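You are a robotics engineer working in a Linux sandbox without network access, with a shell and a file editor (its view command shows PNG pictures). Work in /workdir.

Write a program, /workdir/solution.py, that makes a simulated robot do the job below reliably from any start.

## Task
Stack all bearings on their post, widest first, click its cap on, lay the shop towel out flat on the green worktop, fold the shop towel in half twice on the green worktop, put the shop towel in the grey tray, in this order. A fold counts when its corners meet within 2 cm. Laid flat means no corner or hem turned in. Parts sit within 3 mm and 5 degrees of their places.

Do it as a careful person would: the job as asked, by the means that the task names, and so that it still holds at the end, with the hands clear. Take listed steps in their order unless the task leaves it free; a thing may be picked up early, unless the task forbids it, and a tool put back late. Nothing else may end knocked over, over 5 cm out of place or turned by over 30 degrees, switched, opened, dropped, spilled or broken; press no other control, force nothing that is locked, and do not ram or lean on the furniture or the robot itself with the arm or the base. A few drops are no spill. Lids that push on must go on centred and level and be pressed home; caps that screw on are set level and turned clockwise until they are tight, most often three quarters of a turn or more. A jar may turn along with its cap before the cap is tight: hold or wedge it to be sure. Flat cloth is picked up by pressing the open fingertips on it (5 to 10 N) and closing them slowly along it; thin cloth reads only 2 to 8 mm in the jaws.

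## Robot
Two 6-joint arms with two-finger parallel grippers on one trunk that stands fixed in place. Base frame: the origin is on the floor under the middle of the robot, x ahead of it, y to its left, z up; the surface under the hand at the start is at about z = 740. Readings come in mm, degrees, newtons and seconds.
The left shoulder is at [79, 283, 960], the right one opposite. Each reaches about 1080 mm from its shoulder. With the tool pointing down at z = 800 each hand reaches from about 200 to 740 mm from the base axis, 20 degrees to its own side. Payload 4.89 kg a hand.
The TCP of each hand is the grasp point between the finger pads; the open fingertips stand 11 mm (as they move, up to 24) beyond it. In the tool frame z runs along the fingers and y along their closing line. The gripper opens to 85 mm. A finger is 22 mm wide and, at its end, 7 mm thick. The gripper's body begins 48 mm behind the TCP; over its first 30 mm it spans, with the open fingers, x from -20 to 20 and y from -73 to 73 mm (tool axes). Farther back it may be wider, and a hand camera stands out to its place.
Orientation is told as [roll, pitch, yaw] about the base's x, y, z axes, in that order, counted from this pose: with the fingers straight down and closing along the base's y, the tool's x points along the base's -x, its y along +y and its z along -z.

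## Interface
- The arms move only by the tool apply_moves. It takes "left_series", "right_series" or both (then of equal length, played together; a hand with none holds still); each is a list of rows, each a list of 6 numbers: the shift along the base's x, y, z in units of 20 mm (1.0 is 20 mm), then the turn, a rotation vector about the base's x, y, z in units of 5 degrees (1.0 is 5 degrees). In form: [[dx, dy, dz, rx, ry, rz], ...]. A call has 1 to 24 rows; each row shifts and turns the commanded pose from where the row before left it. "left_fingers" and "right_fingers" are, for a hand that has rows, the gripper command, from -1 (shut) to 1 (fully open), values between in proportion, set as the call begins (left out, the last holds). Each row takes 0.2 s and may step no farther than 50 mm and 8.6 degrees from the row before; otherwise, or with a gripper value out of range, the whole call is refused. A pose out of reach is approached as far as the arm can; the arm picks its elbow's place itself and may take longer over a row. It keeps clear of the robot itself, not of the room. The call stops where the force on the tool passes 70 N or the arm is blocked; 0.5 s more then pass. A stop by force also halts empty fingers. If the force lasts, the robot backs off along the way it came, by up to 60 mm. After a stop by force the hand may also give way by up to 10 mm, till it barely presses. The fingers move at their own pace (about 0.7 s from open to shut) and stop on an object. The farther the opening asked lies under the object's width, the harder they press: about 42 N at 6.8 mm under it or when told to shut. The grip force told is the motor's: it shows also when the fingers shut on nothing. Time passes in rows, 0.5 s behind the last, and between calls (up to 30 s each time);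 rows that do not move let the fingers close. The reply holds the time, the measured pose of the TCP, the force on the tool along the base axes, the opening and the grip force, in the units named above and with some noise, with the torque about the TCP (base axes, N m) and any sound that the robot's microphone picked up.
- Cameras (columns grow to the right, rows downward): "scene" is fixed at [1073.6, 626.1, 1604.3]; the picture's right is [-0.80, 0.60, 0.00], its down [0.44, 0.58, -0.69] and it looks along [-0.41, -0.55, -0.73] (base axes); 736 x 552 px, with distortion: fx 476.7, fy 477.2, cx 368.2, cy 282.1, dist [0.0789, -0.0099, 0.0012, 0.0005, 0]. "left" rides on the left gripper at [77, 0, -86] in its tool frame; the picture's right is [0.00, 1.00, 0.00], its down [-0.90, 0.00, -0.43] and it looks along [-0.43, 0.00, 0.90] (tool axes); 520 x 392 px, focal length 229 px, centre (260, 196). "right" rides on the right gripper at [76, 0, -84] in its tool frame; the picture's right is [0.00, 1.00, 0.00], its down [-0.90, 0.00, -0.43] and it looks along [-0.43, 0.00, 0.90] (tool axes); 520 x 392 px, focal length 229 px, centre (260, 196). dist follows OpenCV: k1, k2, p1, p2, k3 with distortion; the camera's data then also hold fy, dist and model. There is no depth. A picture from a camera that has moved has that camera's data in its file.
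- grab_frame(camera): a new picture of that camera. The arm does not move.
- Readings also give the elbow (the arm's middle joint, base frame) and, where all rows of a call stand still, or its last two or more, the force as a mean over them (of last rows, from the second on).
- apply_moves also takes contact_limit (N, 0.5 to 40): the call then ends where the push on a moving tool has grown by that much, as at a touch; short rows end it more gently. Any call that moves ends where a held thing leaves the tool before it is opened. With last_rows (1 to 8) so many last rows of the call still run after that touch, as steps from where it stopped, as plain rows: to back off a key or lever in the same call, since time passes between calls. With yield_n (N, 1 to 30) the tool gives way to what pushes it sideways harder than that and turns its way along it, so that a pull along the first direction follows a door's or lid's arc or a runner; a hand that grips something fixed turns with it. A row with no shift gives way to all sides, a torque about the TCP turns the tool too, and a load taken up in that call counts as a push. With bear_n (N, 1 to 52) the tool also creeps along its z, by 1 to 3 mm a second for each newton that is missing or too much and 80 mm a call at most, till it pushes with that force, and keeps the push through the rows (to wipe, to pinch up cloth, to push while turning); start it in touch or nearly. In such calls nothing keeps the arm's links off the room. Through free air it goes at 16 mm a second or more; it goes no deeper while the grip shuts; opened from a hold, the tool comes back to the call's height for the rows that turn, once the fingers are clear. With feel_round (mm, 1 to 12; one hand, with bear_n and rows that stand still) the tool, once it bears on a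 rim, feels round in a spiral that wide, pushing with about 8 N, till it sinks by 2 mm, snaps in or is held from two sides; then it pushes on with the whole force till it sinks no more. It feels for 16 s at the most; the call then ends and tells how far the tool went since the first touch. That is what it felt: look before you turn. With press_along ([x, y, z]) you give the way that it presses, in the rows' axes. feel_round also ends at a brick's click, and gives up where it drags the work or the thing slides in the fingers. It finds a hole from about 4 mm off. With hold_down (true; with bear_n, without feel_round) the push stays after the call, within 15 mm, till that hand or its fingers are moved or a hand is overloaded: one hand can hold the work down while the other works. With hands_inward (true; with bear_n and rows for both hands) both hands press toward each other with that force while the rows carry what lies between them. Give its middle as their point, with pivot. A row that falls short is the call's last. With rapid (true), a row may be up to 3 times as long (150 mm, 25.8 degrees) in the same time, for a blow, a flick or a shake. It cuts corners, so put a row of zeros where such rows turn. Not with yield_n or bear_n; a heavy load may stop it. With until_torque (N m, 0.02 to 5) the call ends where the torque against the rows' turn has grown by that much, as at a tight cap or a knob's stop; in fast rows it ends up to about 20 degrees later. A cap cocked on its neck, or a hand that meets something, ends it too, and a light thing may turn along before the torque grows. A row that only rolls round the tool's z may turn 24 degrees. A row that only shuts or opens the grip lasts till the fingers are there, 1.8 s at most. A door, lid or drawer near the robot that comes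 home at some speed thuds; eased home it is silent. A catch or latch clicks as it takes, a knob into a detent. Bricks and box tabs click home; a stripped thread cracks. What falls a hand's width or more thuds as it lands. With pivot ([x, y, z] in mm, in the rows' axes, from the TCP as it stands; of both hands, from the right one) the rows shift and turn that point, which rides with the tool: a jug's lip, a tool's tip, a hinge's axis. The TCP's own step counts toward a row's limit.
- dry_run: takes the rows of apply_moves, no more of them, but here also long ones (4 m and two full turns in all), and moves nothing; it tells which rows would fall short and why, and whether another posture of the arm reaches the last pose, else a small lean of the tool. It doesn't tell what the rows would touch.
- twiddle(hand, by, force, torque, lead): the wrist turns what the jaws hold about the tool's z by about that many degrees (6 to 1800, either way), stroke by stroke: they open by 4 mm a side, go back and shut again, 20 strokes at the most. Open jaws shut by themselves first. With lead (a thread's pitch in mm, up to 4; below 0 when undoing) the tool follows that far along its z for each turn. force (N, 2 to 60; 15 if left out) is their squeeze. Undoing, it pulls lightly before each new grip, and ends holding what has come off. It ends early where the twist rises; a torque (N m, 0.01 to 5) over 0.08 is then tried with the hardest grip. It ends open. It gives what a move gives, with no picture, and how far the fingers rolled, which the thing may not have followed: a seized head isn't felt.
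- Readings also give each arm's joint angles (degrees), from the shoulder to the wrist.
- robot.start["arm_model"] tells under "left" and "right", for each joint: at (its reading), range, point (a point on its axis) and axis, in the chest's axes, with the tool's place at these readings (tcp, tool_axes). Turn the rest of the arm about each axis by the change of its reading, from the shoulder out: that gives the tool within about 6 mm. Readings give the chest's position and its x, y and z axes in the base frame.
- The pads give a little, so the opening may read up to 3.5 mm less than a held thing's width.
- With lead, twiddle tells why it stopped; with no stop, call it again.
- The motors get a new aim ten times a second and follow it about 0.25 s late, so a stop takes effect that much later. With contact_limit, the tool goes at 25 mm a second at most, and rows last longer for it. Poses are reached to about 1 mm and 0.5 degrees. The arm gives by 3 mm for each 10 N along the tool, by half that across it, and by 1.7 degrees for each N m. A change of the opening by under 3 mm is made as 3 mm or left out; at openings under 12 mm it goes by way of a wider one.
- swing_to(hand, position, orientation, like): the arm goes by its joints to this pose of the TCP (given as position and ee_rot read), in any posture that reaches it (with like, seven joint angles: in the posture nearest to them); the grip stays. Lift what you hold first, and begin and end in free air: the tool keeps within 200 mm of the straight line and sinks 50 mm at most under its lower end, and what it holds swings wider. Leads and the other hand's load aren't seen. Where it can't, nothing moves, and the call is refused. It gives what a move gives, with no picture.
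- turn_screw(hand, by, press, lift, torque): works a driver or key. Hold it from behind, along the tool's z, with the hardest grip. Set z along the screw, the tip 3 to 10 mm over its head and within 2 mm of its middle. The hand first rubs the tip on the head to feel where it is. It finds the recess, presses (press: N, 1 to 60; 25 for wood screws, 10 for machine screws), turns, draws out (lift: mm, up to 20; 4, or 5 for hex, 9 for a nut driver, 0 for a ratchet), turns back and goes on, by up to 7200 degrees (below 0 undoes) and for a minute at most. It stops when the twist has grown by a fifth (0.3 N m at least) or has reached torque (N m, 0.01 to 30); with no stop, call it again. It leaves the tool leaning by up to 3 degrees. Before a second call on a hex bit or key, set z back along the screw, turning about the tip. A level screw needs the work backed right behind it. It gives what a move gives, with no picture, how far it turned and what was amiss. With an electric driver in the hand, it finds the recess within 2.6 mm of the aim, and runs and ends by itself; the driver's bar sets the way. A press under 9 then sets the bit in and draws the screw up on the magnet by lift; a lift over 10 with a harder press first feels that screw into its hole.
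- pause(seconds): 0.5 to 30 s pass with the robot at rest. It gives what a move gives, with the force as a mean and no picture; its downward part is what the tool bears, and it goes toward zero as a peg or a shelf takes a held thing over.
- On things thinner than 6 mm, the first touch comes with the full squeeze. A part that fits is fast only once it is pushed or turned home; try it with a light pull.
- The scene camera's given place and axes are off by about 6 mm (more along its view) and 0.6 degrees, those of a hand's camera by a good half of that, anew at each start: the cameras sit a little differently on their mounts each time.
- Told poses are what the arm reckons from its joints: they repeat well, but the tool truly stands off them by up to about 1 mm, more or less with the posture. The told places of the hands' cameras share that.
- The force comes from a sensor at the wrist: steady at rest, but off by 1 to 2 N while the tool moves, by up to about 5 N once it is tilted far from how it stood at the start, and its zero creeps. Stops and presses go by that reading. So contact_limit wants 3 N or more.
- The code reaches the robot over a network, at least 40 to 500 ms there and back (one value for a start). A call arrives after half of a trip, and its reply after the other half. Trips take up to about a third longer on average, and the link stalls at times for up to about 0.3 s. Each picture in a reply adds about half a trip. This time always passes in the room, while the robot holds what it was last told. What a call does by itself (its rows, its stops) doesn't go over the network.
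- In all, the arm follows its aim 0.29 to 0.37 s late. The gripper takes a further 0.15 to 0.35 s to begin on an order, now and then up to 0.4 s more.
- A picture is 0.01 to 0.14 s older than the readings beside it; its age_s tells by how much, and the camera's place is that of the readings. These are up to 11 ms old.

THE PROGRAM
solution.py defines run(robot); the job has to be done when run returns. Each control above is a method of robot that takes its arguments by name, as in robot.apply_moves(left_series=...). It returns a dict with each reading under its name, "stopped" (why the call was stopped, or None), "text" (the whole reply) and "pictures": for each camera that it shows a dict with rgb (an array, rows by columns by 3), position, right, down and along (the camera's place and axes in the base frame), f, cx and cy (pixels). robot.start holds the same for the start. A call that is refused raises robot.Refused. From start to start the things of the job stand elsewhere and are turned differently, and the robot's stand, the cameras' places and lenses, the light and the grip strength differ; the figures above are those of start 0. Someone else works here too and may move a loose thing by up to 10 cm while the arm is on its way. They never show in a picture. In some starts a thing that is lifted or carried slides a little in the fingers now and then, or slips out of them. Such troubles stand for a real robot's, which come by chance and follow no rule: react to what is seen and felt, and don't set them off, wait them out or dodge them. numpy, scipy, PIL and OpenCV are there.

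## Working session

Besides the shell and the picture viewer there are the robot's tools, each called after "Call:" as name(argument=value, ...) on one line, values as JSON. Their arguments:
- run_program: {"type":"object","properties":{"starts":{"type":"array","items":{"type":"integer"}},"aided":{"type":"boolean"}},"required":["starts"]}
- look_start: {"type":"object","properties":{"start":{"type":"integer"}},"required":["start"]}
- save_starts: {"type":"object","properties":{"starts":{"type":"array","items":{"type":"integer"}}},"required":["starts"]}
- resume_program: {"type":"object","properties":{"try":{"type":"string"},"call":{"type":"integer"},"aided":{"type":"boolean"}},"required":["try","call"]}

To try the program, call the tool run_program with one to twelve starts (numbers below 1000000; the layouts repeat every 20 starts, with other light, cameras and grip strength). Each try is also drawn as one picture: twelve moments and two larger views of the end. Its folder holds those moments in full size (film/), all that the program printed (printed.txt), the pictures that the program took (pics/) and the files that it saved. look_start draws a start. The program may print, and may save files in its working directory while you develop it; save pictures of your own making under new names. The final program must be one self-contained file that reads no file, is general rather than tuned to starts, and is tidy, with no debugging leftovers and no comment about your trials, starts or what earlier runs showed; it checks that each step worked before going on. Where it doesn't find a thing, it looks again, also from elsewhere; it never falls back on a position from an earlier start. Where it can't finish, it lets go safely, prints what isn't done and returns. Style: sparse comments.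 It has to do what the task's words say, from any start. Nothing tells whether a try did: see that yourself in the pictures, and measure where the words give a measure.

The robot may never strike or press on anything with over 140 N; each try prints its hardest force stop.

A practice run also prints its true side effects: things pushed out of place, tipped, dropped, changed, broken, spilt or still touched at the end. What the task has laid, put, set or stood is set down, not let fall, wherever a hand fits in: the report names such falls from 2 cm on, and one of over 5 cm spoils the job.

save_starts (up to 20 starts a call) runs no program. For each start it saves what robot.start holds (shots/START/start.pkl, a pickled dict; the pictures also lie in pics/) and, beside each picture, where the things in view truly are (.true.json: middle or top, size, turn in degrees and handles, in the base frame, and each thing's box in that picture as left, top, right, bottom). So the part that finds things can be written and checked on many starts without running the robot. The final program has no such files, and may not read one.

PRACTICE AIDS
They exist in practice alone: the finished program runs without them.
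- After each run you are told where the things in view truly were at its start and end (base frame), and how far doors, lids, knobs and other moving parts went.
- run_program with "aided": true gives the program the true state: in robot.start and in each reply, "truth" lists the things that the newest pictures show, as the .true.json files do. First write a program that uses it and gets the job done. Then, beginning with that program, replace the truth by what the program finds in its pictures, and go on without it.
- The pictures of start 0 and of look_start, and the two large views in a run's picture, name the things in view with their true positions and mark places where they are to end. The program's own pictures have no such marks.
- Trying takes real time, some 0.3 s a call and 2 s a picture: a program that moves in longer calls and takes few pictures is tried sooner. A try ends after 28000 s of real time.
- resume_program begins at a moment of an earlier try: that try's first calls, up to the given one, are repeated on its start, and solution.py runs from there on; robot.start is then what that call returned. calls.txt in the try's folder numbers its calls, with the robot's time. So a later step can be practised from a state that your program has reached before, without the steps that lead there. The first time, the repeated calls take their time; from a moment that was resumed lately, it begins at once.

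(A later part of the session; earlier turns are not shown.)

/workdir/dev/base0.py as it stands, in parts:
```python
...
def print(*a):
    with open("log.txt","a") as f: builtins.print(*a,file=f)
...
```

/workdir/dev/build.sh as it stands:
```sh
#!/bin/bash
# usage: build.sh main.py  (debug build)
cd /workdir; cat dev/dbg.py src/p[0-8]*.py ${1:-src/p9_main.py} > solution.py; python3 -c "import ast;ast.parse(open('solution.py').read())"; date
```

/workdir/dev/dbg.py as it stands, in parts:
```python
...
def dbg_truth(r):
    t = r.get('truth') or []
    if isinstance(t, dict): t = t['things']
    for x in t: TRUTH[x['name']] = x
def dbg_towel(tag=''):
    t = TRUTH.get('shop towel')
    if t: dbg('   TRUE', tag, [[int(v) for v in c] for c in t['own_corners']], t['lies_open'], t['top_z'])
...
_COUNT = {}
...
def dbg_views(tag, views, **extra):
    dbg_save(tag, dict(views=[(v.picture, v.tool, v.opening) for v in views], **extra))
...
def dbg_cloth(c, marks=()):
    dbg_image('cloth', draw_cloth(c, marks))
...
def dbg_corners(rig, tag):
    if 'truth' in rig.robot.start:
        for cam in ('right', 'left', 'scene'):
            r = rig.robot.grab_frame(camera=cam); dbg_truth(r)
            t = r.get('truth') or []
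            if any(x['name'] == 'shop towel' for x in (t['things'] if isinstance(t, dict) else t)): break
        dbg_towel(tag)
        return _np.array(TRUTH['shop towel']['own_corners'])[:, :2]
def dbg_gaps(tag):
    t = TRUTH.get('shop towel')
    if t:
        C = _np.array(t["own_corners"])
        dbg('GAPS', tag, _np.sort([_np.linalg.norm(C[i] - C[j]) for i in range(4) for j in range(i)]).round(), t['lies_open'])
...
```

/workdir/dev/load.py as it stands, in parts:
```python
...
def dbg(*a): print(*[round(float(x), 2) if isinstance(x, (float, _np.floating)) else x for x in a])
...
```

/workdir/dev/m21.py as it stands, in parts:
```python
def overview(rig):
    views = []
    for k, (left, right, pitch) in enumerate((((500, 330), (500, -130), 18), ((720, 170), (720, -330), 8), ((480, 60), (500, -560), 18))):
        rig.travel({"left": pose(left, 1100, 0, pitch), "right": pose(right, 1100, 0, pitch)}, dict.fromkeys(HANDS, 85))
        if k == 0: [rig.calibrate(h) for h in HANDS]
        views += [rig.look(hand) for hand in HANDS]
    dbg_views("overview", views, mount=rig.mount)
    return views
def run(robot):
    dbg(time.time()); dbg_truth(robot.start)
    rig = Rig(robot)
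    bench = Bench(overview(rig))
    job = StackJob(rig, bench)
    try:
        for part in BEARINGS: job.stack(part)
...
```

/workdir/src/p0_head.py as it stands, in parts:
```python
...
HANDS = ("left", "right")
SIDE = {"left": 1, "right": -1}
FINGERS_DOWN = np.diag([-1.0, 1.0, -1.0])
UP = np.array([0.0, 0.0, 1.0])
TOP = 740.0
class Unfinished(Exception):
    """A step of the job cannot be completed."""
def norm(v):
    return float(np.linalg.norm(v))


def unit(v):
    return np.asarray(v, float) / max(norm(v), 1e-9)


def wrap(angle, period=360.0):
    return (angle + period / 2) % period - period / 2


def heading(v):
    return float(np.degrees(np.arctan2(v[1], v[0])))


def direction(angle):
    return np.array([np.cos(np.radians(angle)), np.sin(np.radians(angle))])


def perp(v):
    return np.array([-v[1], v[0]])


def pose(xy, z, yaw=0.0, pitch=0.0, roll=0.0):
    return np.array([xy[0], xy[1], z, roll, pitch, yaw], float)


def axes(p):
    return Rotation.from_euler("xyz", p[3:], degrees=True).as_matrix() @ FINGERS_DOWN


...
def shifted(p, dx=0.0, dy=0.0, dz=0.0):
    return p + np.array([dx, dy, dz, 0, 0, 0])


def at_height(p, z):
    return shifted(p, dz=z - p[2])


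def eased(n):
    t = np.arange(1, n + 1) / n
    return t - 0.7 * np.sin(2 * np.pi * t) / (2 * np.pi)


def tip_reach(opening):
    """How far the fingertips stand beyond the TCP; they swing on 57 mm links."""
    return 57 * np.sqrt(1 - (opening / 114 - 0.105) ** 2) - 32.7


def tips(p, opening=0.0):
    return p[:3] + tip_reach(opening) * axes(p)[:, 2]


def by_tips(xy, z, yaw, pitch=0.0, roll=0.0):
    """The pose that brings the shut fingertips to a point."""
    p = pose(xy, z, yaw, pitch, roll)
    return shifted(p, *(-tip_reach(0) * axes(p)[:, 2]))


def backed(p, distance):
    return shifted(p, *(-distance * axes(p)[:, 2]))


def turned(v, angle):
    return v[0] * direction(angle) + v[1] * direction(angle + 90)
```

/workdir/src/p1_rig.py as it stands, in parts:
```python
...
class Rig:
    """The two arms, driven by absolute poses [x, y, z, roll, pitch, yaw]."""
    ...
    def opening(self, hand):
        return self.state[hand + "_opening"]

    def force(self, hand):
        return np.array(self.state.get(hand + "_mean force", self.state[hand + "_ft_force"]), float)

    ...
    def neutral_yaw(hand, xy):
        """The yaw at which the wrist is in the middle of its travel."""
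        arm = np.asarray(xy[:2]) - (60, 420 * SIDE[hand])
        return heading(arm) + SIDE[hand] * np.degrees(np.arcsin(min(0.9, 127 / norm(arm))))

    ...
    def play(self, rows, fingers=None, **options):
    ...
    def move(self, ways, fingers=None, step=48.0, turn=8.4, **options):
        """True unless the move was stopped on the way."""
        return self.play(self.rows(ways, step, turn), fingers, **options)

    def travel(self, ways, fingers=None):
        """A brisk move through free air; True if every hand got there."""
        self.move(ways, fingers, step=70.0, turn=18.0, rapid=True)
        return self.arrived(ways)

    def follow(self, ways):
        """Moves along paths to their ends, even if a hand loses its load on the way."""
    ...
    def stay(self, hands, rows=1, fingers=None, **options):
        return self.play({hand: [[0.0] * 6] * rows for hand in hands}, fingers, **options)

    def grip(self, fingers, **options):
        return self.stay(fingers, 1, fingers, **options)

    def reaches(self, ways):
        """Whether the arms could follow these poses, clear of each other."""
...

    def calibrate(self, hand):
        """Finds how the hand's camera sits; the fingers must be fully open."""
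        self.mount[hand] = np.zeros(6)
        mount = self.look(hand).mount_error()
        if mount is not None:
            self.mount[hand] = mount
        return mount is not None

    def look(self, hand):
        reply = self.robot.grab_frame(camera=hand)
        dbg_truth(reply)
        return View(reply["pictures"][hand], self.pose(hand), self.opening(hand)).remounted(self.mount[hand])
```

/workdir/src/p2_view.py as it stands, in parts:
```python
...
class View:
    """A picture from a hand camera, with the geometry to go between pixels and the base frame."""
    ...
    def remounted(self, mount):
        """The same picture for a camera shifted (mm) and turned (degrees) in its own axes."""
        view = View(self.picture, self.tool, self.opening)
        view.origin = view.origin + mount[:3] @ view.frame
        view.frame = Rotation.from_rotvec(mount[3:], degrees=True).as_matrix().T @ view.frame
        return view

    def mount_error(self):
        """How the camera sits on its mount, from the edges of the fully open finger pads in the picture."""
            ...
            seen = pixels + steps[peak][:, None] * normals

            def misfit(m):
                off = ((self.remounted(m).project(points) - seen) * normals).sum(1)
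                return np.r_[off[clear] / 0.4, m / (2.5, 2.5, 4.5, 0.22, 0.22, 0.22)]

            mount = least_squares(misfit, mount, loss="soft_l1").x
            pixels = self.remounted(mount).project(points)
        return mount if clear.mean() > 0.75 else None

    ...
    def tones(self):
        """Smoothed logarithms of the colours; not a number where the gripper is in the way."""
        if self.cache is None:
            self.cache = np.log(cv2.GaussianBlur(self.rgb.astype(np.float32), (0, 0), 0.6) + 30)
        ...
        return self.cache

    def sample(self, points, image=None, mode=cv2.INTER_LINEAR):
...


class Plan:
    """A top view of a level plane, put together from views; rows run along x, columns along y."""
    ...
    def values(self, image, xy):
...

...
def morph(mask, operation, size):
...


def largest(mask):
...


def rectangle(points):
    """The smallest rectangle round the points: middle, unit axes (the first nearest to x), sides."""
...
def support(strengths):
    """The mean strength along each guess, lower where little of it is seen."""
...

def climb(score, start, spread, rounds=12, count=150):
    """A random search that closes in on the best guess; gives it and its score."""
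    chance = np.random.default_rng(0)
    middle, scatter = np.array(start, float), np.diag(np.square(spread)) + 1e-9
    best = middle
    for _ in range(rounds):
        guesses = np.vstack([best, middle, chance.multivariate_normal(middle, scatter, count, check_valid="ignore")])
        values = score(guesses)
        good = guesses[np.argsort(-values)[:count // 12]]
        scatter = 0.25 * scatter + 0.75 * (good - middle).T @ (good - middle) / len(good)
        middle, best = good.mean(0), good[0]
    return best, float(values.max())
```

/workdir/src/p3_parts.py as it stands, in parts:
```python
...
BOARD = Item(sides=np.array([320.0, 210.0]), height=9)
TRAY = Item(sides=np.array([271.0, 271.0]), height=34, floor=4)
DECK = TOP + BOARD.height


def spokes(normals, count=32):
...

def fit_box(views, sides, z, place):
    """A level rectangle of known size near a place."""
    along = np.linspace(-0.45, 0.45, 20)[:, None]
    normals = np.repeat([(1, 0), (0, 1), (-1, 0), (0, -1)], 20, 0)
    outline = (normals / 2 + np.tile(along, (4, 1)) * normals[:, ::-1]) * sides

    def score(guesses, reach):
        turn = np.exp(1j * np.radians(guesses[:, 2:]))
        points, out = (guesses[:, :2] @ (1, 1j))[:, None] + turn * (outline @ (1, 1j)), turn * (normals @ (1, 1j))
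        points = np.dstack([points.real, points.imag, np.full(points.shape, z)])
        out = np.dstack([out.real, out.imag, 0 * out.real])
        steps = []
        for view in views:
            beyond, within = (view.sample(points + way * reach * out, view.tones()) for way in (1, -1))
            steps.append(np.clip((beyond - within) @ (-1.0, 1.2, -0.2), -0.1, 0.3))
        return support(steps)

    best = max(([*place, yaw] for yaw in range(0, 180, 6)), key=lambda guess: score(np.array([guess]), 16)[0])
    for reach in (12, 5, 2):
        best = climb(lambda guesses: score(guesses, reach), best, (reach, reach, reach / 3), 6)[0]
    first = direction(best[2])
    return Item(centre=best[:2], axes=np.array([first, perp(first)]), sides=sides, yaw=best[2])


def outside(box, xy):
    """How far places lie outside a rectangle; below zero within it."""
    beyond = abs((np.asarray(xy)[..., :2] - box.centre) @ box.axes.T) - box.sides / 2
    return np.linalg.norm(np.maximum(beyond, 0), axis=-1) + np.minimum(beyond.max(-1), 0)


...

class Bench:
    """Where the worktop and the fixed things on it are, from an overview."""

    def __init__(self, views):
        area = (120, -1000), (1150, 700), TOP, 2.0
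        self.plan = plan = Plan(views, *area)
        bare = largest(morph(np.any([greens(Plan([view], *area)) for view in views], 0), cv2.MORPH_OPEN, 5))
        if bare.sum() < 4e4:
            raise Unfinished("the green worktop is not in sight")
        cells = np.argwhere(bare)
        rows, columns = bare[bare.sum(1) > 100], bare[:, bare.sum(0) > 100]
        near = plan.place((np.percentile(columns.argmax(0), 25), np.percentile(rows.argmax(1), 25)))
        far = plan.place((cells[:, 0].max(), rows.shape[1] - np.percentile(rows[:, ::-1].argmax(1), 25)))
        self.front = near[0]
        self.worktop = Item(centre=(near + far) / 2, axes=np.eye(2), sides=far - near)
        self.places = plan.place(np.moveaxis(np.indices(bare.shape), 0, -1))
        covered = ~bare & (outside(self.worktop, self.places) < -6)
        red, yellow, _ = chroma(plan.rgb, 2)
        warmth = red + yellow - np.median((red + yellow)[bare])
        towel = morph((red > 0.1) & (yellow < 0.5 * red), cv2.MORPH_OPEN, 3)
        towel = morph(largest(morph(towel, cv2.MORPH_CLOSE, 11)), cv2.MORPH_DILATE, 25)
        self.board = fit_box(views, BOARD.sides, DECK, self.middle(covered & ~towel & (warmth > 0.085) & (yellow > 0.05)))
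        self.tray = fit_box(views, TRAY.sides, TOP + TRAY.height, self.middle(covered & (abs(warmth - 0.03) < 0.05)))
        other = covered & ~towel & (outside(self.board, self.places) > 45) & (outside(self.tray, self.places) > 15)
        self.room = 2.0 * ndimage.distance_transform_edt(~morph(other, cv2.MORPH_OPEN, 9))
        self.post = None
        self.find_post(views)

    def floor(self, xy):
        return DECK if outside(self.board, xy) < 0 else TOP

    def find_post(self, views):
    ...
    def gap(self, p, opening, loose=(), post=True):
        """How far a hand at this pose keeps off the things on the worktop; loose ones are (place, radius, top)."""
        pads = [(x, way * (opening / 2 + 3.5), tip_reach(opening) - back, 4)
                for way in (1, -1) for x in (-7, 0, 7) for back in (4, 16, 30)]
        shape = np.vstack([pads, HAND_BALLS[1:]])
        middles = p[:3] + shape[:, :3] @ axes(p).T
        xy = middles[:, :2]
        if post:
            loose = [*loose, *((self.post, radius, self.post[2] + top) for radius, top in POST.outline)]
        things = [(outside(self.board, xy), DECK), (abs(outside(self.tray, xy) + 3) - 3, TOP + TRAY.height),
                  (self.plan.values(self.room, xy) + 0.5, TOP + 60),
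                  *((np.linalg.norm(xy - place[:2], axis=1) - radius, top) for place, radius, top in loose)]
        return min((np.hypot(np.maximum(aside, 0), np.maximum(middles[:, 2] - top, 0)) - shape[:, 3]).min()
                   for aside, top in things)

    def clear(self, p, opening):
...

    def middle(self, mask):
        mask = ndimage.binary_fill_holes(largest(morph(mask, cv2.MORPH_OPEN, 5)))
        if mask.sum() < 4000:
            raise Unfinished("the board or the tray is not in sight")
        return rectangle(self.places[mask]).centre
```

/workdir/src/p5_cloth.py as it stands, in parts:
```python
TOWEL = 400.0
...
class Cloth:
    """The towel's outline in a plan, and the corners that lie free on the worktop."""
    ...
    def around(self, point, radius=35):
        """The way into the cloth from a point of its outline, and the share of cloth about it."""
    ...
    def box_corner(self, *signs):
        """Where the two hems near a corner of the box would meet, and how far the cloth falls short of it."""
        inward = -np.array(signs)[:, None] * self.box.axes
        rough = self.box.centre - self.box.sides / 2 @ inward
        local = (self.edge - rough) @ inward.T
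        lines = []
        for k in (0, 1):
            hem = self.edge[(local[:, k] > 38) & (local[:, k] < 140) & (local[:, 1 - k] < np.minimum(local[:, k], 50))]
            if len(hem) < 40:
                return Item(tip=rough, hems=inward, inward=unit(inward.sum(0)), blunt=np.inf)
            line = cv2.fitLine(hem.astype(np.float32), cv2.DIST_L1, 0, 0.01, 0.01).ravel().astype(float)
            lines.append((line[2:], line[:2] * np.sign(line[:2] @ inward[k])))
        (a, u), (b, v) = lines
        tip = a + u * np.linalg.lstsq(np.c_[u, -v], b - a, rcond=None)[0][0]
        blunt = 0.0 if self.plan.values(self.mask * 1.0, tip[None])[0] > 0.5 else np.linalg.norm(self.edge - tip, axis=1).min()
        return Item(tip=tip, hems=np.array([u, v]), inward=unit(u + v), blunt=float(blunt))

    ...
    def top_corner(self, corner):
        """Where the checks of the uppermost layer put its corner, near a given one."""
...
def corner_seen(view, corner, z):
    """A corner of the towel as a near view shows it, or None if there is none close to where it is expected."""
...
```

View /workdir/pics/m1.png

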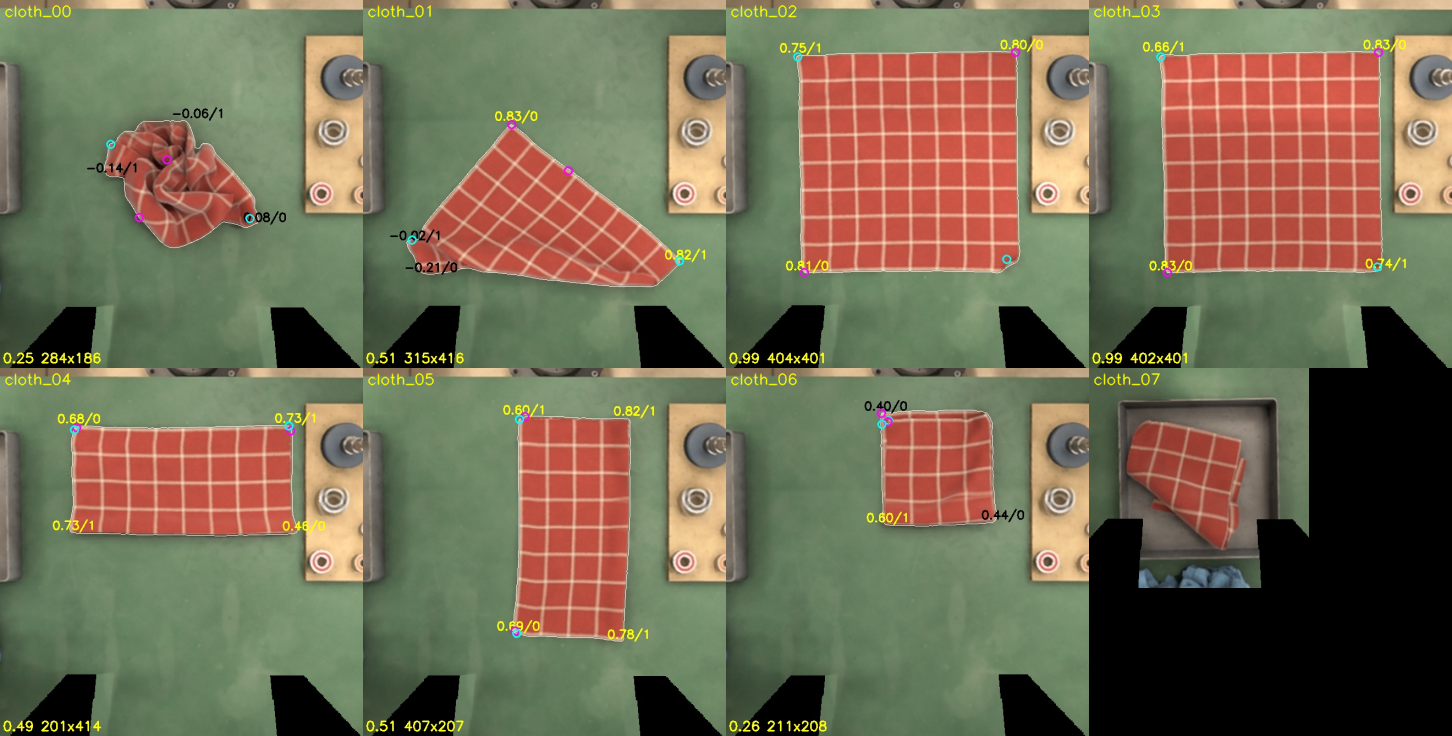

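View /workdir/pics/m2.png

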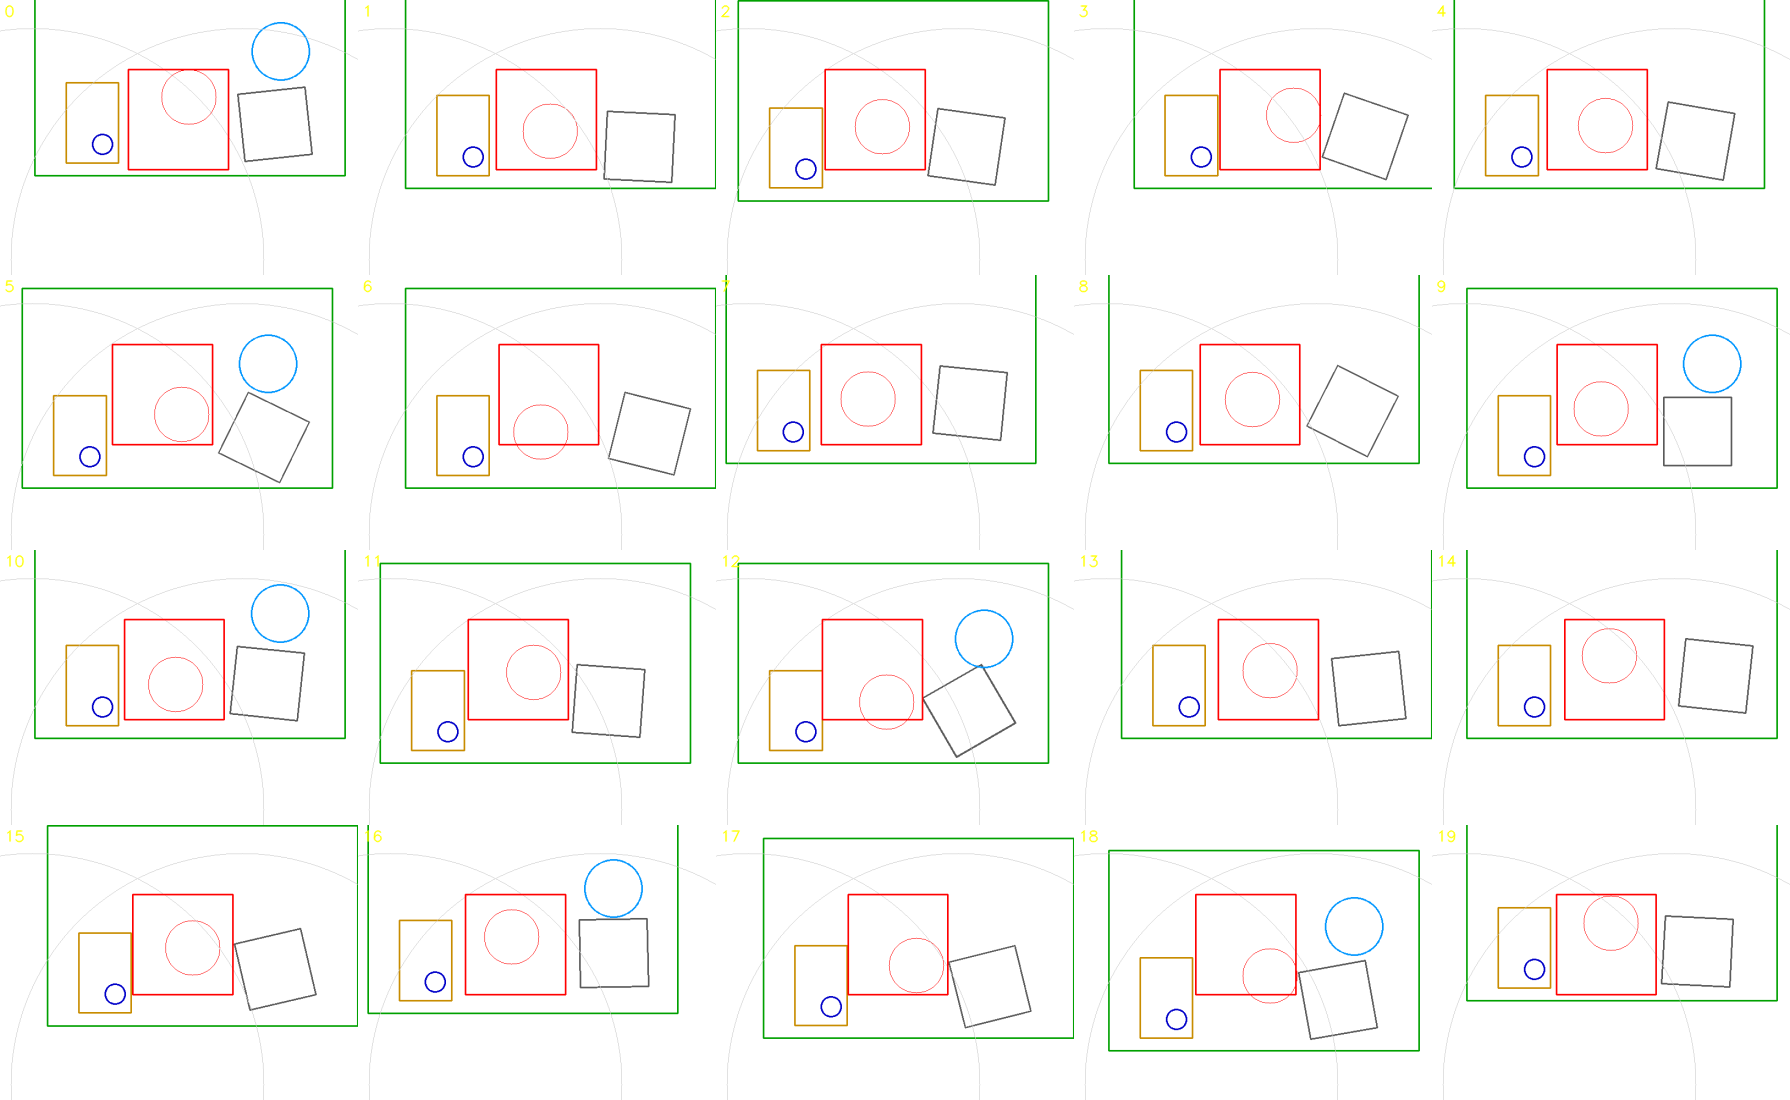

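```bash
cd /workdir && cp src/p3_parts.py dev/old_p3.py && python3 - <<'EOF'
s=open('src/p3_parts.py').read()
old=s[s.index('def fit_box('):s.index('def outside(')]
new='''def fit_box(views, sides, z, guesses):
    """The level rectangle of known size that stands out best from the green, near one of the guesses [x, y, yaw]."""
    along = np.linspace(-0.45, 0.45, 20)[:, None]
    normals = np.repeat([(1, 0), (0, 1), (-1, 0), (0, -1)], 20, 0)
    outline = (normals / 2 + np.tile(along, (4, 1)) * normals[:, ::-1]) * sides

    def score(boxes, reach):
        turn = np.exp(1j * np.radians(boxes[:, 2:]))
        points, out = (boxes[:, :2] @ (1, 1j))[:, None] + turn * (outline @ (1, 1j)), turn * (normals @ (1, 1j))
        points = np.dstack([points.real, points.imag, np.full(points.shape, z)])
        out = np.dstack([out.real, out.imag, 0 * out.real])
        steps = []
        for view in views:
            beyond, within = (view.sample(points + way * reach * out, view.tones()) for way in (1, -1))
            steps.append(np.clip((beyond - within) @ (-1.0, 1.2, -0.2), -0.1, 0.3))
        return support(steps)

    best = guesses[score(np.array(guesses), 16).argmax()]
    for reach in (12, 5, 2):
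        best = climb(lambda boxes: score(boxes, reach), best, (reach, reach, reach / 3), 6)[0]
    first = direction(best[2])
    return Item(centre=best[:2], axes=np.array([first, perp(first)]), sides=sides, yaw=best[2],
                score=score(best[None], 6)[0])


'''
s=s.replace(old,new)
s=s.replace('''class Bench:
''','''def overview(rig):
    """Views of the whole worktop from both hands."""
    views = []
    for left, right, pitch in (((500, 330), (500, -130), 18), ((720, 170), (720, -330), 8), ((480, 60), (500, -560), 18)):
        rig.travel({"left": pose(left, 1100, 0, pitch), "right": pose(right, 1100, 0, pitch)}, WIDE_OPEN)
        for hand in HANDS:
            rig.calibrate(hand)
            views.append(rig.look(hand))
    dbg_views("overview", views, mount=rig.mount)
    return views


class Bench:
''')
s=s.replace('''        self.board = fit_box(views, BOARD.sides, DECK, self.middle(covered & ~towel & (warmth > 0.085) & (yellow > 0.05)))
        self.tray = fit_box(views, TRAY.sides, TOP + TRAY.height, self.middle(covered & (abs(warmth - 0.03) < 0.05)))
''','''        self.board = fit_box(views, BOARD.sides, DECK, self.guesses(covered & ~towel & (warmth > 0.085) & (yellow > 0.05)))
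        self.tray = fit_box(views, TRAY.sides, RIM, self.guesses(covered & (abs(warmth - 0.03) < 0.05)))
''')
s=s.replace('''DECK = TOP + BOARD.height
''','''DECK = TOP + BOARD.height
RIM = TOP + TRAY.height
''')
s=s.replace("(abs(outside(self.tray, xy) + 3) - 3, TOP + TRAY.height)","(abs(outside(self.tray, xy) + 3) - 3, RIM)")
s=s.replace('''    def floor(self, xy):
        return DECK if outside(self.board, xy) < 0 else TOP
''','''    def guesses(self, mask):
        mask = ndimage.binary_fill_holes(largest(morph(mask, cv2.MORPH_OPEN, 5)))
        if mask.sum() < 4000:
            raise Unfinished("the board or the tray is not in sight")
        return [[*rectangle(self.places[mask]).centre, yaw] for yaw in range(0, 180, 6)]

    def floor(self, xy):
        return DECK if outside(self.board, xy) < 0 else TOP + TRAY.floor * (outside(self.tray, xy) < 0)

    def find_tray(self, views):
        """Notes the tray's new place and gives True, if the views show that it was moved."""
        known = np.r_[self.tray.centre, self.tray.yaw]
        steps = range(-112, 113, 16)
        near, far = (fit_box(views, TRAY.sides, RIM, known + np.array(list(offsets)))
                     for offsets in ([(0, 0, 0)], itertools.product(steps, steps, range(-42, 43, 7))))
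        found = far if far.score > near.score + 0.02 else near
        moved = found.score > 0.07 and (norm(found.centre - known[:2]) > 12 or abs(found.yaw - known[2]) > 5)
        dbg("   tray", known, near.centre, near.score * 100, far.centre, far.score * 100, moved)
        if moved:
            self.tray = found
        return moved
''')
s=s[:s.index('    def middle(self, mask):')]+'''    def clearance(self, xy):
        """How far places on the worktop lie from the things on it and from its edge."""
        return np.min([outside(self.board, xy), outside(self.tray, xy), -outside(self.worktop, xy),
                       self.plan.values(self.room, xy)], 0)

    def place_for(self, length, width, margin):
        """The middle for a sheet between board and tray, as far toward the robot's middle as the margin allows."""
        x = max(425, self.front + 25) + length / 2
        edges = np.array([(along, side * width / 2) for along in np.linspace(-length / 2, length / 2, 21) for side in (1, -1)])
        places = [np.array([x, y]) for y in np.arange(self.tray.centre[1] + width / 2, self.board.centre[1] - width / 2)]
        return max(places, key=lambda place: min(self.clearance(place + edges).min(), margin) - 0.02 * abs(place[1]))
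'''
open('src/p3_parts.py','w').write(s)

s=open('src/p1_rig.py').read()
old=s[s.index('    def calibrate(self, hand):'):s.index('    def look(self, hand):')]
s=s.replace(old,'''    def calibrate(self, hand):
        """Finds how the hand's camera sits, unless that is known; the fingers must be fully open."""
        if not self.mount[hand].any():
            self.mount[hand] = self.look(hand).mount_error()

''')
open('src/p1_rig.py','w').write(s)
s=open('src/p2_view.py').read()
s=s.replace("return mount if clear.mean() > 0.75 else None","return mount * (clear.mean() > 0.75)")
open('src/p2_view.py','w').write(s)
s=open('src/p0_head.py').read()
s=s.replace('''FINGERS_DOWN =''','''WIDE_OPEN = dict.fromkeys(HANDS, 85)
FINGERS_DOWN =''',1)
open('src/p0_head.py','w').write(s)

s=open('src/p5_cloth.py').read()
s=s.replace('''                return Item(tip=rough, hems=inward, inward=unit(inward.sum(0)), blunt=np.inf)''',
'''                return Item(tip=rough, hems=inward, inward=unit(inward.sum(0)), end=rough, blunt=np.inf)''')
s=s.replace('''        blunt = 0.0 if self.plan.values(self.mask * 1.0, tip[None])[0] > 0.5 else np.linalg.norm(self.edge - tip, axis=1).min()
        return Item(tip=tip, hems=np.array([u, v]), inward=unit(u + v), blunt=float(blunt))''',
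'''        end = self.edge[np.linalg.norm(self.edge - tip, axis=1).argmin()]
        blunt = norm(end - tip) * (self.plan.values(self.mask * 1.0, tip[None])[0] < 0.5)
        return Item(tip=tip, hems=np.array([u, v]), inward=unit(u + v), end=end, blunt=blunt)''')
open('src/p5_cloth.py','w').write(s)
EOF
cat > src/p6_towel.py <<'EOF'
LAYER = 1.4
HOVER = 150.0
TOUCH = TOP + tip_reach(0)
PARK = {"left": pose((430, 470), 1050), "right": pose((430, -520), 1050)}


def hold_at(point, inward, depth=19.0, width=44.0, layers=1, kind=None, worth=0.0):
    """A pinch at the towel's outline: one finger just outside it, the other pushing cloth against it."""
    return Item(point=point, inward=inward, xy=point + depth * inward, width=width, layers=layers, kind=kind,
                worth=worth, step=(layers - 0.6) * LAYER * (depth < width / 2))


class ClothHands:
    """What the two hands do with cloth."""

    def __init__(self, rig, bench):
        self.rig, self.bench = rig, bench

    def rise(self, hands=HANDS):
        low = {hand: at_height(p, TOUCH + HOVER) for hand in hands if (p := self.rig.pose(hand))[2] < TOUCH + HOVER - 12}
        if low:
            self.rig.follow({hand: [p] for hand, p in low.items()})

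    def go(self, poses, openings=None):
        """Up above the post, then across."""
        self.rise(poses)
        return self.rig.travel(poses, openings)

    def glide(self, ends, rows):
        """Moves from pose to pose in a number of rows, starting and ending gently."""
        starts = {hand: self.rig.pose(hand) for hand in ends}
        return self.rig.follow({h: starts[h] + eased(rows)[:, None] * (p - starts[h]) for h, p in ends.items()})

    def survey(self, layers=1, place=None, views=()):
        """The towel as seen from above, with any views already taken; if it is not all in sight, the worktop is searched."""
        rig, bench = self.rig, self.bench
        x, y = bench.place_for(TOWEL, TOWEL, 40) if place is None else place
        views, z = list(views), bench.floor((x, y)) + 0.6 + LAYER * layers
        for stand in pose((max(x - 70, 380), y), 1090, pitch=8), pose((min(x + 190, 760), y), 1070, pitch=5):
            self.go({"left": PARK["left"], "right": stand}, WIDE_OPEN)
            views.append(rig.look("right"))
        bench.find_tray(views)
        cloth = Cloth(Plan(views, (bench.front - 20, y - 330), (x + 380, y + 330), z))
        if not cloth.whole:
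            views += overview(rig)
            half = bench.worktop.sides / 2 + 20
            cloth = Cloth(Plan(views, bench.worktop.centre - half, bench.worktop.centre + half, z))
        dbg_views("survey", views, spot=(x, y), front=bench.front, mount=rig.mount, z=z)
        dbg_towel("survey")
        if not cloth.found:
            raise Unfinished("the towel is not in sight")
        dbg("survey", _COUNT["survey"], rig.state["clock"], cloth.cover, cloth.fill, np.round(cloth.sides), np.array([c.blunt for c in cloth.frame]), cloth.box.centre, heading(cloth.box.axes[0]), bench.clearance(cloth.edge).min())
        dbg_cloth(cloth)
        return cloth

    def stances(self, hand, hold, later=0.0):
        """Poses for a pinch, the outer finger lower by the cloth's thickness; first the one that suits a later turn."""
        middle = self.rig.neutral_yaw(hand, hold.xy) - later / 2
        yaw = middle + wrap(heading(hold.inward) + 90 - middle, 180)
        lean = np.degrees(hold.step / (hold.width + 7))
        poses = [pose(hold.xy, self.bench.floor(hold.xy) + tip_reach(0), y, roll=lean * (direction(y + 90) @ hold.inward))
                 for y in (yaw, yaw - 180 * np.sign(yaw - middle))]
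        return [p for p in poses if abs(p[5] - middle) + abs(later) / 2 < 172 and self.bench.clear(p, hold.width)]

    def arrange(self, holds, later=None, sequel=None):
        """Poses for taking the holds such that the arms can also follow the sequel, or None."""
        options = [self.stances(hand, hold, (later or {}).get(hand, 0.0)) for hand, hold in holds.items()]
        for choice in itertools.product(*options):
            poses = dict(zip(holds, choice))
            after = sequel(poses) if sequel else dict.fromkeys(poses, ())
            if after and self.rig.reaches({hand: [shifted(p, dz=HOVER), p, *after[hand]] for hand, p in poses.items()}):
                return poses
        return None

    def hover(self, poses, openings):
        return self.go({hand: shifted(p, dz=HOVER) for hand, p in poses.items()}, openings)

    def pinch(self, holds, poses, attempts=2, slack=0.0):
        """From above, presses the fingertips on the cloth and shuts them; True if every hand has cloth."""
        rig, todo = self.rig, dict(poses)
        for attempt in range(attempts):
            widths = {hand: holds[hand].width + 8 * attempt for hand in todo}
            near = {h: shifted(p, dz=4 + LAYER * holds[h].layers + tip_reach(widths[h]) - tip_reach(0)) for h, p in todo.items()}
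            rig.move({hand: shifted(p, dz=22) for hand, p in near.items()}, widths, step=32)
            rig.move(near, step=8, contact_limit=14)
            rig.stay(todo, 6, bear_n=8)
            if any(rig.pose(hand)[2] > p[2] + 22 for hand, p in todo.items()):
                return False
            if slack:
                todo = {hand: shifted(p, dy=-SIDE[hand] * slack) for hand, p in todo.items()}
                rig.play({hand: [[0, -SIDE[hand] * slack / 60, 0, 0, 0, 0]] * 3 for hand in todo}, bear_n=8)
            rig.stay(todo, 3, dict.fromkeys(todo, 0), bear_n=8)
            rig.move({hand: shifted(p, dz=14) for hand, p in todo.items()}, dict.fromkeys(todo, 0), step=8)
            todo = {h: shifted(p, *(3 * holds[h].inward)) for h, p in todo.items() if not self.has_cloth(h)}
            if not todo:
                return True
        return False

    def has_cloth(self, hand, layers=1):
        return self.rig.opening(hand) > (0.95 if layers == 1 else 2.5)

    def let_go(self, hands, opening=32):
        self.rig.grip(dict.fromkeys(hands, opening))
        self.rise(hands)

    def smooth(self, corner, middle, layers, height):
        """One hand holds the towel down while the other strokes a turned-in corner outward."""
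        rig, straight = self.rig, unit(corner.tip - corner.end - 6 * corner.inward)
        roles = sorted((HANDS, HANDS[::-1]), key=lambda hands: -SIDE[hands[0]] * straight[1])
        for (wiper, holder), swerve, beyond in itertools.product(roles, (0, 30, -30), (14, -8, -22)):
            out = turned(straight, swerve)
            start, end = corner.tip - max(66, 2 * corner.blunt + 34) * out, corner.tip + beyond * out
            pin = middle - max(0.0, 160 - norm(start - middle)) * out
            holds = {wiper: hold_at(end, out, 0, 26, 0.6), holder: hold_at(pin, perp(out), 0, 26, 0.6)}
            poses = self.arrange(holds, sequel=lambda p: {wiper: [shifted(p[wiper], *(start - end))], holder: [p[holder]]})
            if not poses:
                continue
            on_cloth = TOP + tip_reach(26) + LAYER * layers
            stroke = at_height(poses[wiper], on_cloth + height)
            down = {wiper: shifted(stroke, *(start - end)), holder: at_height(poses[holder], on_cloth - 2.0)}
            if not self.hover(down, dict.fromkeys(HANDS, 26)):
                return False
            dbg("smooth", corner.tip, corner.blunt, wiper, swerve, beyond, height)
            if rig.move({hand: [shifted(p, dz=dz) for dz in (40, 12, 4, 0)] for hand, p in down.items()}):
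                rig.move({wiper: stroke}, step=12)
            rig.move({wiper: [shifted(rig.pose(wiper), dz=dz) for dz in (30, HOVER)],
                      holder: [down[holder], shifted(down[holder], dz=HOVER)]})
            return True
        return False

    def smooth_corners(self, cloth, layers, corners, place=None):
        """Strokes out those of the corners that are turned in; gives the towel as it then lies."""
        for height in (2.8, 1.2):
            turned_in = [cloth.frame[k] for k in corners if 8 + 2 * (layers - 1) < cloth.frame[k].blunt < 70]
            if not [corner for corner in turned_in if self.smooth(corner, cloth.centre, layers, height)]:
                break
            cloth = self.survey(layers, place)
        return cloth

    def slide(self, cloth, goal, angle, lever, layers):
        """Presses the towel with both hands and slides it to the goal, turning it where there is room."""
        rig, start = self.rig, cloth.box.centre
        low = TOP + tip_reach(30) + layers * LAYER - 1.5
        outline = (cloth.edge[::15] - start).T

        def stages(via):
            legs = ((start, 0), (via, 0), (via, angle), (goal, angle))
            return [(start, 0.0)] + [(a + t * (b - a), u + t * (v - u)) for (a, u), (b, v) in zip(legs, legs[1:])
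                                     for t in eased(2 + int(norm(b - a) / 22 + abs(v - u) / 7))]

        def bother(via):
            room = [self.bench.clearance(middle + np.outer(outline[0], direction(a)) + np.outer(outline[1], direction(a + 90))).min()
                    for middle, a in stages(via)]
            return np.maximum(0, 14 - np.array(room)).sum() + 0.05 * (norm(via - start) + norm(goal - via))

        vias = [goal] + [start + shift for shift in itertools.product(range(0, 221, 30), range(-60, 121, 15))]
        for via in sorted(vias, key=bother)[:12] + [goal]:
            ways = {hand: [pose(middle + SIDE[hand] * turned(lever, a - angle), low, heading(lever) + a - angle - 90 - 90 * SIDE[hand])
                           for middle, a in stages(via)] for hand in HANDS}
            if rig.reaches({hand: [shifted(way[0], dz=HOVER), *way[::3], way[-1]] for hand, way in ways.items()}):
                dbg("slide", start, via, goal, angle, bother(via))
                if not self.hover({hand: way[0] for hand, way in ways.items()}, dict.fromkeys(HANDS, 30)):
                    return False
                if rig.move({hand: [shifted(way[0], dz=dz) for dz in (40, 10, 0)] for hand, way in ways.items()}, step=24):
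                    rig.follow(ways)
                rig.move({hand: [shifted(rig.pose(hand), dz=dz) for dz in (20, HOVER)] for hand in HANDS})
                return True
        return False
EOF
cat > src/p7_flat.py <<'EOF'


def is_open(cloth):
    return cloth.cover > 0.9 and min(cloth.sides) > 0.92 * TOWEL and max(cloth.sides) < 1.05 * TOWEL


def is_flat(cloth):
    return (is_open(cloth) and cloth.cover > 0.95 and min(cloth.sides) > 0.955 * TOWEL
            and all(corner.blunt < 9.5 for corner in cloth.frame))


class Spreader(ClothHands):
    """Lays the towel out flat: takes it by two points, stretches it in the air and draws it out, till it is."""

    def __init__(self, rig, bench):
        super().__init__(rig, bench)
        self.chance = np.random.default_rng(1)
        self.placed = []

    @property
    def spot(self):
        return self.bench.place_for(TOWEL, TOWEL, 40)

    def holds(self, cloth):
        """Places to take the towel by: its corners, as far as they are known, and points of its outline."""
        if is_open(cloth):
            return [hold_at(c.end, c.inward, kind=k % 2, worth=max(0.0, 1 - c.blunt / 25)) for k, c in enumerate(cloth.frame)], []
        corners = [hold_at(c.tip, c.inward, kind=c.kind, worth=min(c.quality, 0.7) / 0.7)
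                   for c in cloth.corners if c.quality > 0.36]
        for place, kind in self.placed:
            near = cloth.edge[np.linalg.norm(cloth.edge - place, axis=1) < 45]
            if len(near) and all(norm(c.point - place) > 60 for c in corners):
                point = min(near[::3], key=lambda p: cloth.around(p)[1])
                corners.append(hold_at(point, cloth.around(point)[0], 22, 50, kind=kind, worth=0.6))
        others = []
        for point in cloth.edge[::20]:
            inward, share = cloth.around(point)
            if share < 0.53 and all(norm(c.point - point) > 70 for c in corners):
                others.append(hold_at(point, inward, 22, 54, worth=0.5 - share))
        return corners, others

    def pairs(self, cloth):
        """Holds for the left and the right hand, and whether they turn the towel over; the most promising first."""
        corners, others = self.holds(cloth)
        rated = []
        for a, b in itertools.combinations(corners + others, 2):
            chord, hem = b.xy - a.xy, a.kind is not None and b.kind is not None
            if norm(chord) < 150 or hem and (a.kind == b.kind or norm(chord) > TOWEL + 10):
                continue
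            rating = a.worth + b.worth + min(norm(chord), 330) / 400 + self.chance.normal(0, 0.05)
            if a.kind is not None:
                rating += 2.0 if hem else 0.8 * min(abs(unit(chord) @ perp(unit(cloth.centre - a.xy))), 0.55) / 0.55
            for left, right in ((a, b), (b, a)):
                across = unit(left.xy - right.xy)
                flips = (cloth.centre - left.xy) @ perp(across) < 0
                if across[1] > -0.35:
                    rated.append((rating + 0.25 * across[1] + 0.7 * (hem and flips), {"left": left, "right": right}, flips))
        return [entry[1:] for entry in sorted(rated, key=lambda r: -r[0])]

    @staticmethod
    def turns(holds, flips):
        """How far each wrist turns between taking the towel and laying it out."""
        chord = holds["left"].xy - holds["right"].xy
        slants = {hand: wrap(heading(hold.inward) - heading(chord) + 90) for hand, hold in holds.items()}
        return {hand: wrap(90 - heading(chord)) - 2 * angle * (flips and abs(angle) < 70) for hand, angle in slants.items()}

    def abreast(self, centre, z, span, angle, yaws):
        """Poses of the hands at the ends of a chord that points from the right hand to the left."""
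        poses = {}
        for hand, yaw in yaws.items():
            xy = centre + SIDE[hand] * span / 2 * direction(angle)
            middle = self.rig.neutral_yaw(hand, xy)
            poses[hand] = pose(xy, z, np.clip(yaw, middle - 168, middle + 168))
        return poses

    def lifting(self, poses, turns):
        """The way from a pinch up to where the towel hangs free, across the place for it."""
        chord = (poses["left"] - poses["right"])[:2]
        start, angle, span = (poses["left"] + poses["right"])[:2] / 2, heading(chord), norm(chord)
        aloft, slack = self.spot - (150, 0), max(min(span, 300), 0.8 * span)
        path = [self.abreast(start + t * (aloft - start), TOUCH + 14 + min(1.0, 0.25 + t) * (TOWEL + 6),
                             span + t * (slack - span), angle + t * wrap(90 - angle),
                             {hand: poses[hand][5] + t * turns[hand] for hand in HANDS}) for t in np.r_[0, eased(10)]]
        return {hand: [p[hand] for p in path] for hand in HANDS}

    def laying(self, span, yaws):
        """The way that draws the hanging towel out on the worktop, away from the robot."""
        end, high, low = self.spot + (TOWEL / 2 - 24, 0), TOUCH + TOWEL + 20, TOUCH + 14
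        path = [self.abreast(end - ((1 - t) * (TOWEL + 45), 0), high + min(1.0, 1.03 * t) * (low - high),
                             min(span, np.interp(t, (0.45, 0.8), (span, TOWEL + 10))), 90, yaws) for t in np.r_[0, eased(22)]]
        return {hand: [p[hand] for p in path] for hand in yaws}

    def choose(self, cloth):
        """Holds, poses and wrist turns for spreading; one hand alone if the towel is folded or too far for the other."""
        folded = cloth.cover < 0.62 and cloth.fill > 0.87 and self.chance.random() < 0.8
        for holds, flips in [] if folded else self.pairs(cloth)[:16]:
            turns = self.turns(holds, flips)

            def sequel(poses):
                up = self.lifting(poses, turns)
                down = self.laying(350, {hand: poses[hand][5] + turns[hand] for hand in HANDS})
                return {hand: [up[hand][5], up[hand][-1], down[hand][0], down[hand][-1]] for hand in HANDS}

            poses = self.arrange(holds, turns, sequel)
            if poses:
                dbg("spread", [(h.xy.round(), h.kind, round(float(h.worth), 2)) for h in holds.values()], np.round(list(turns.values())), flips)
                return holds, poses, turns
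        top_layer = [hold_at(c.end, c.inward, 75, 64, 3) for c in cloth.frame]
        by_outline = sorted(itertools.chain(*self.holds(cloth)), key=lambda hold: -hold.worth)[:8]
        for hold, hand in itertools.product(top_layer + by_outline if folded else by_outline + top_layer, HANDS[::-1]):
            poses = self.arrange({hand: hold})
            if poses:
                dbg("spread alone", hand, hold.xy.round(), folded)
                return {hand: hold}, poses, {hand: -poses[hand][5]}
        raise Unfinished("the towel is out of reach")

    def stretch(self):
        """Draws the hands apart till the cloth is taut."""
        ends = {hand: self.rig.pose(hand) for hand in HANDS}
        chord = (ends["left"] - ends["right"])[:2]
        extra = (1.4 * TOWEL - norm(chord)) / 2 * unit(chord)
        self.rig.move({hand: shifted(p, *(SIDE[hand] * extra)) for hand, p in ends.items()}, step=6, contact_limit=3.5)

    def spread(self, cloth):
        rig = self.rig
        holds, poses, turns = self.choose(cloth)
        self.placed = []
        if not self.hover(poses, {hand: hold.width for hand, hold in holds.items()}):
            return
        self.pinch(holds, poses, 3)
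        if any(map(self.has_cloth, holds)):
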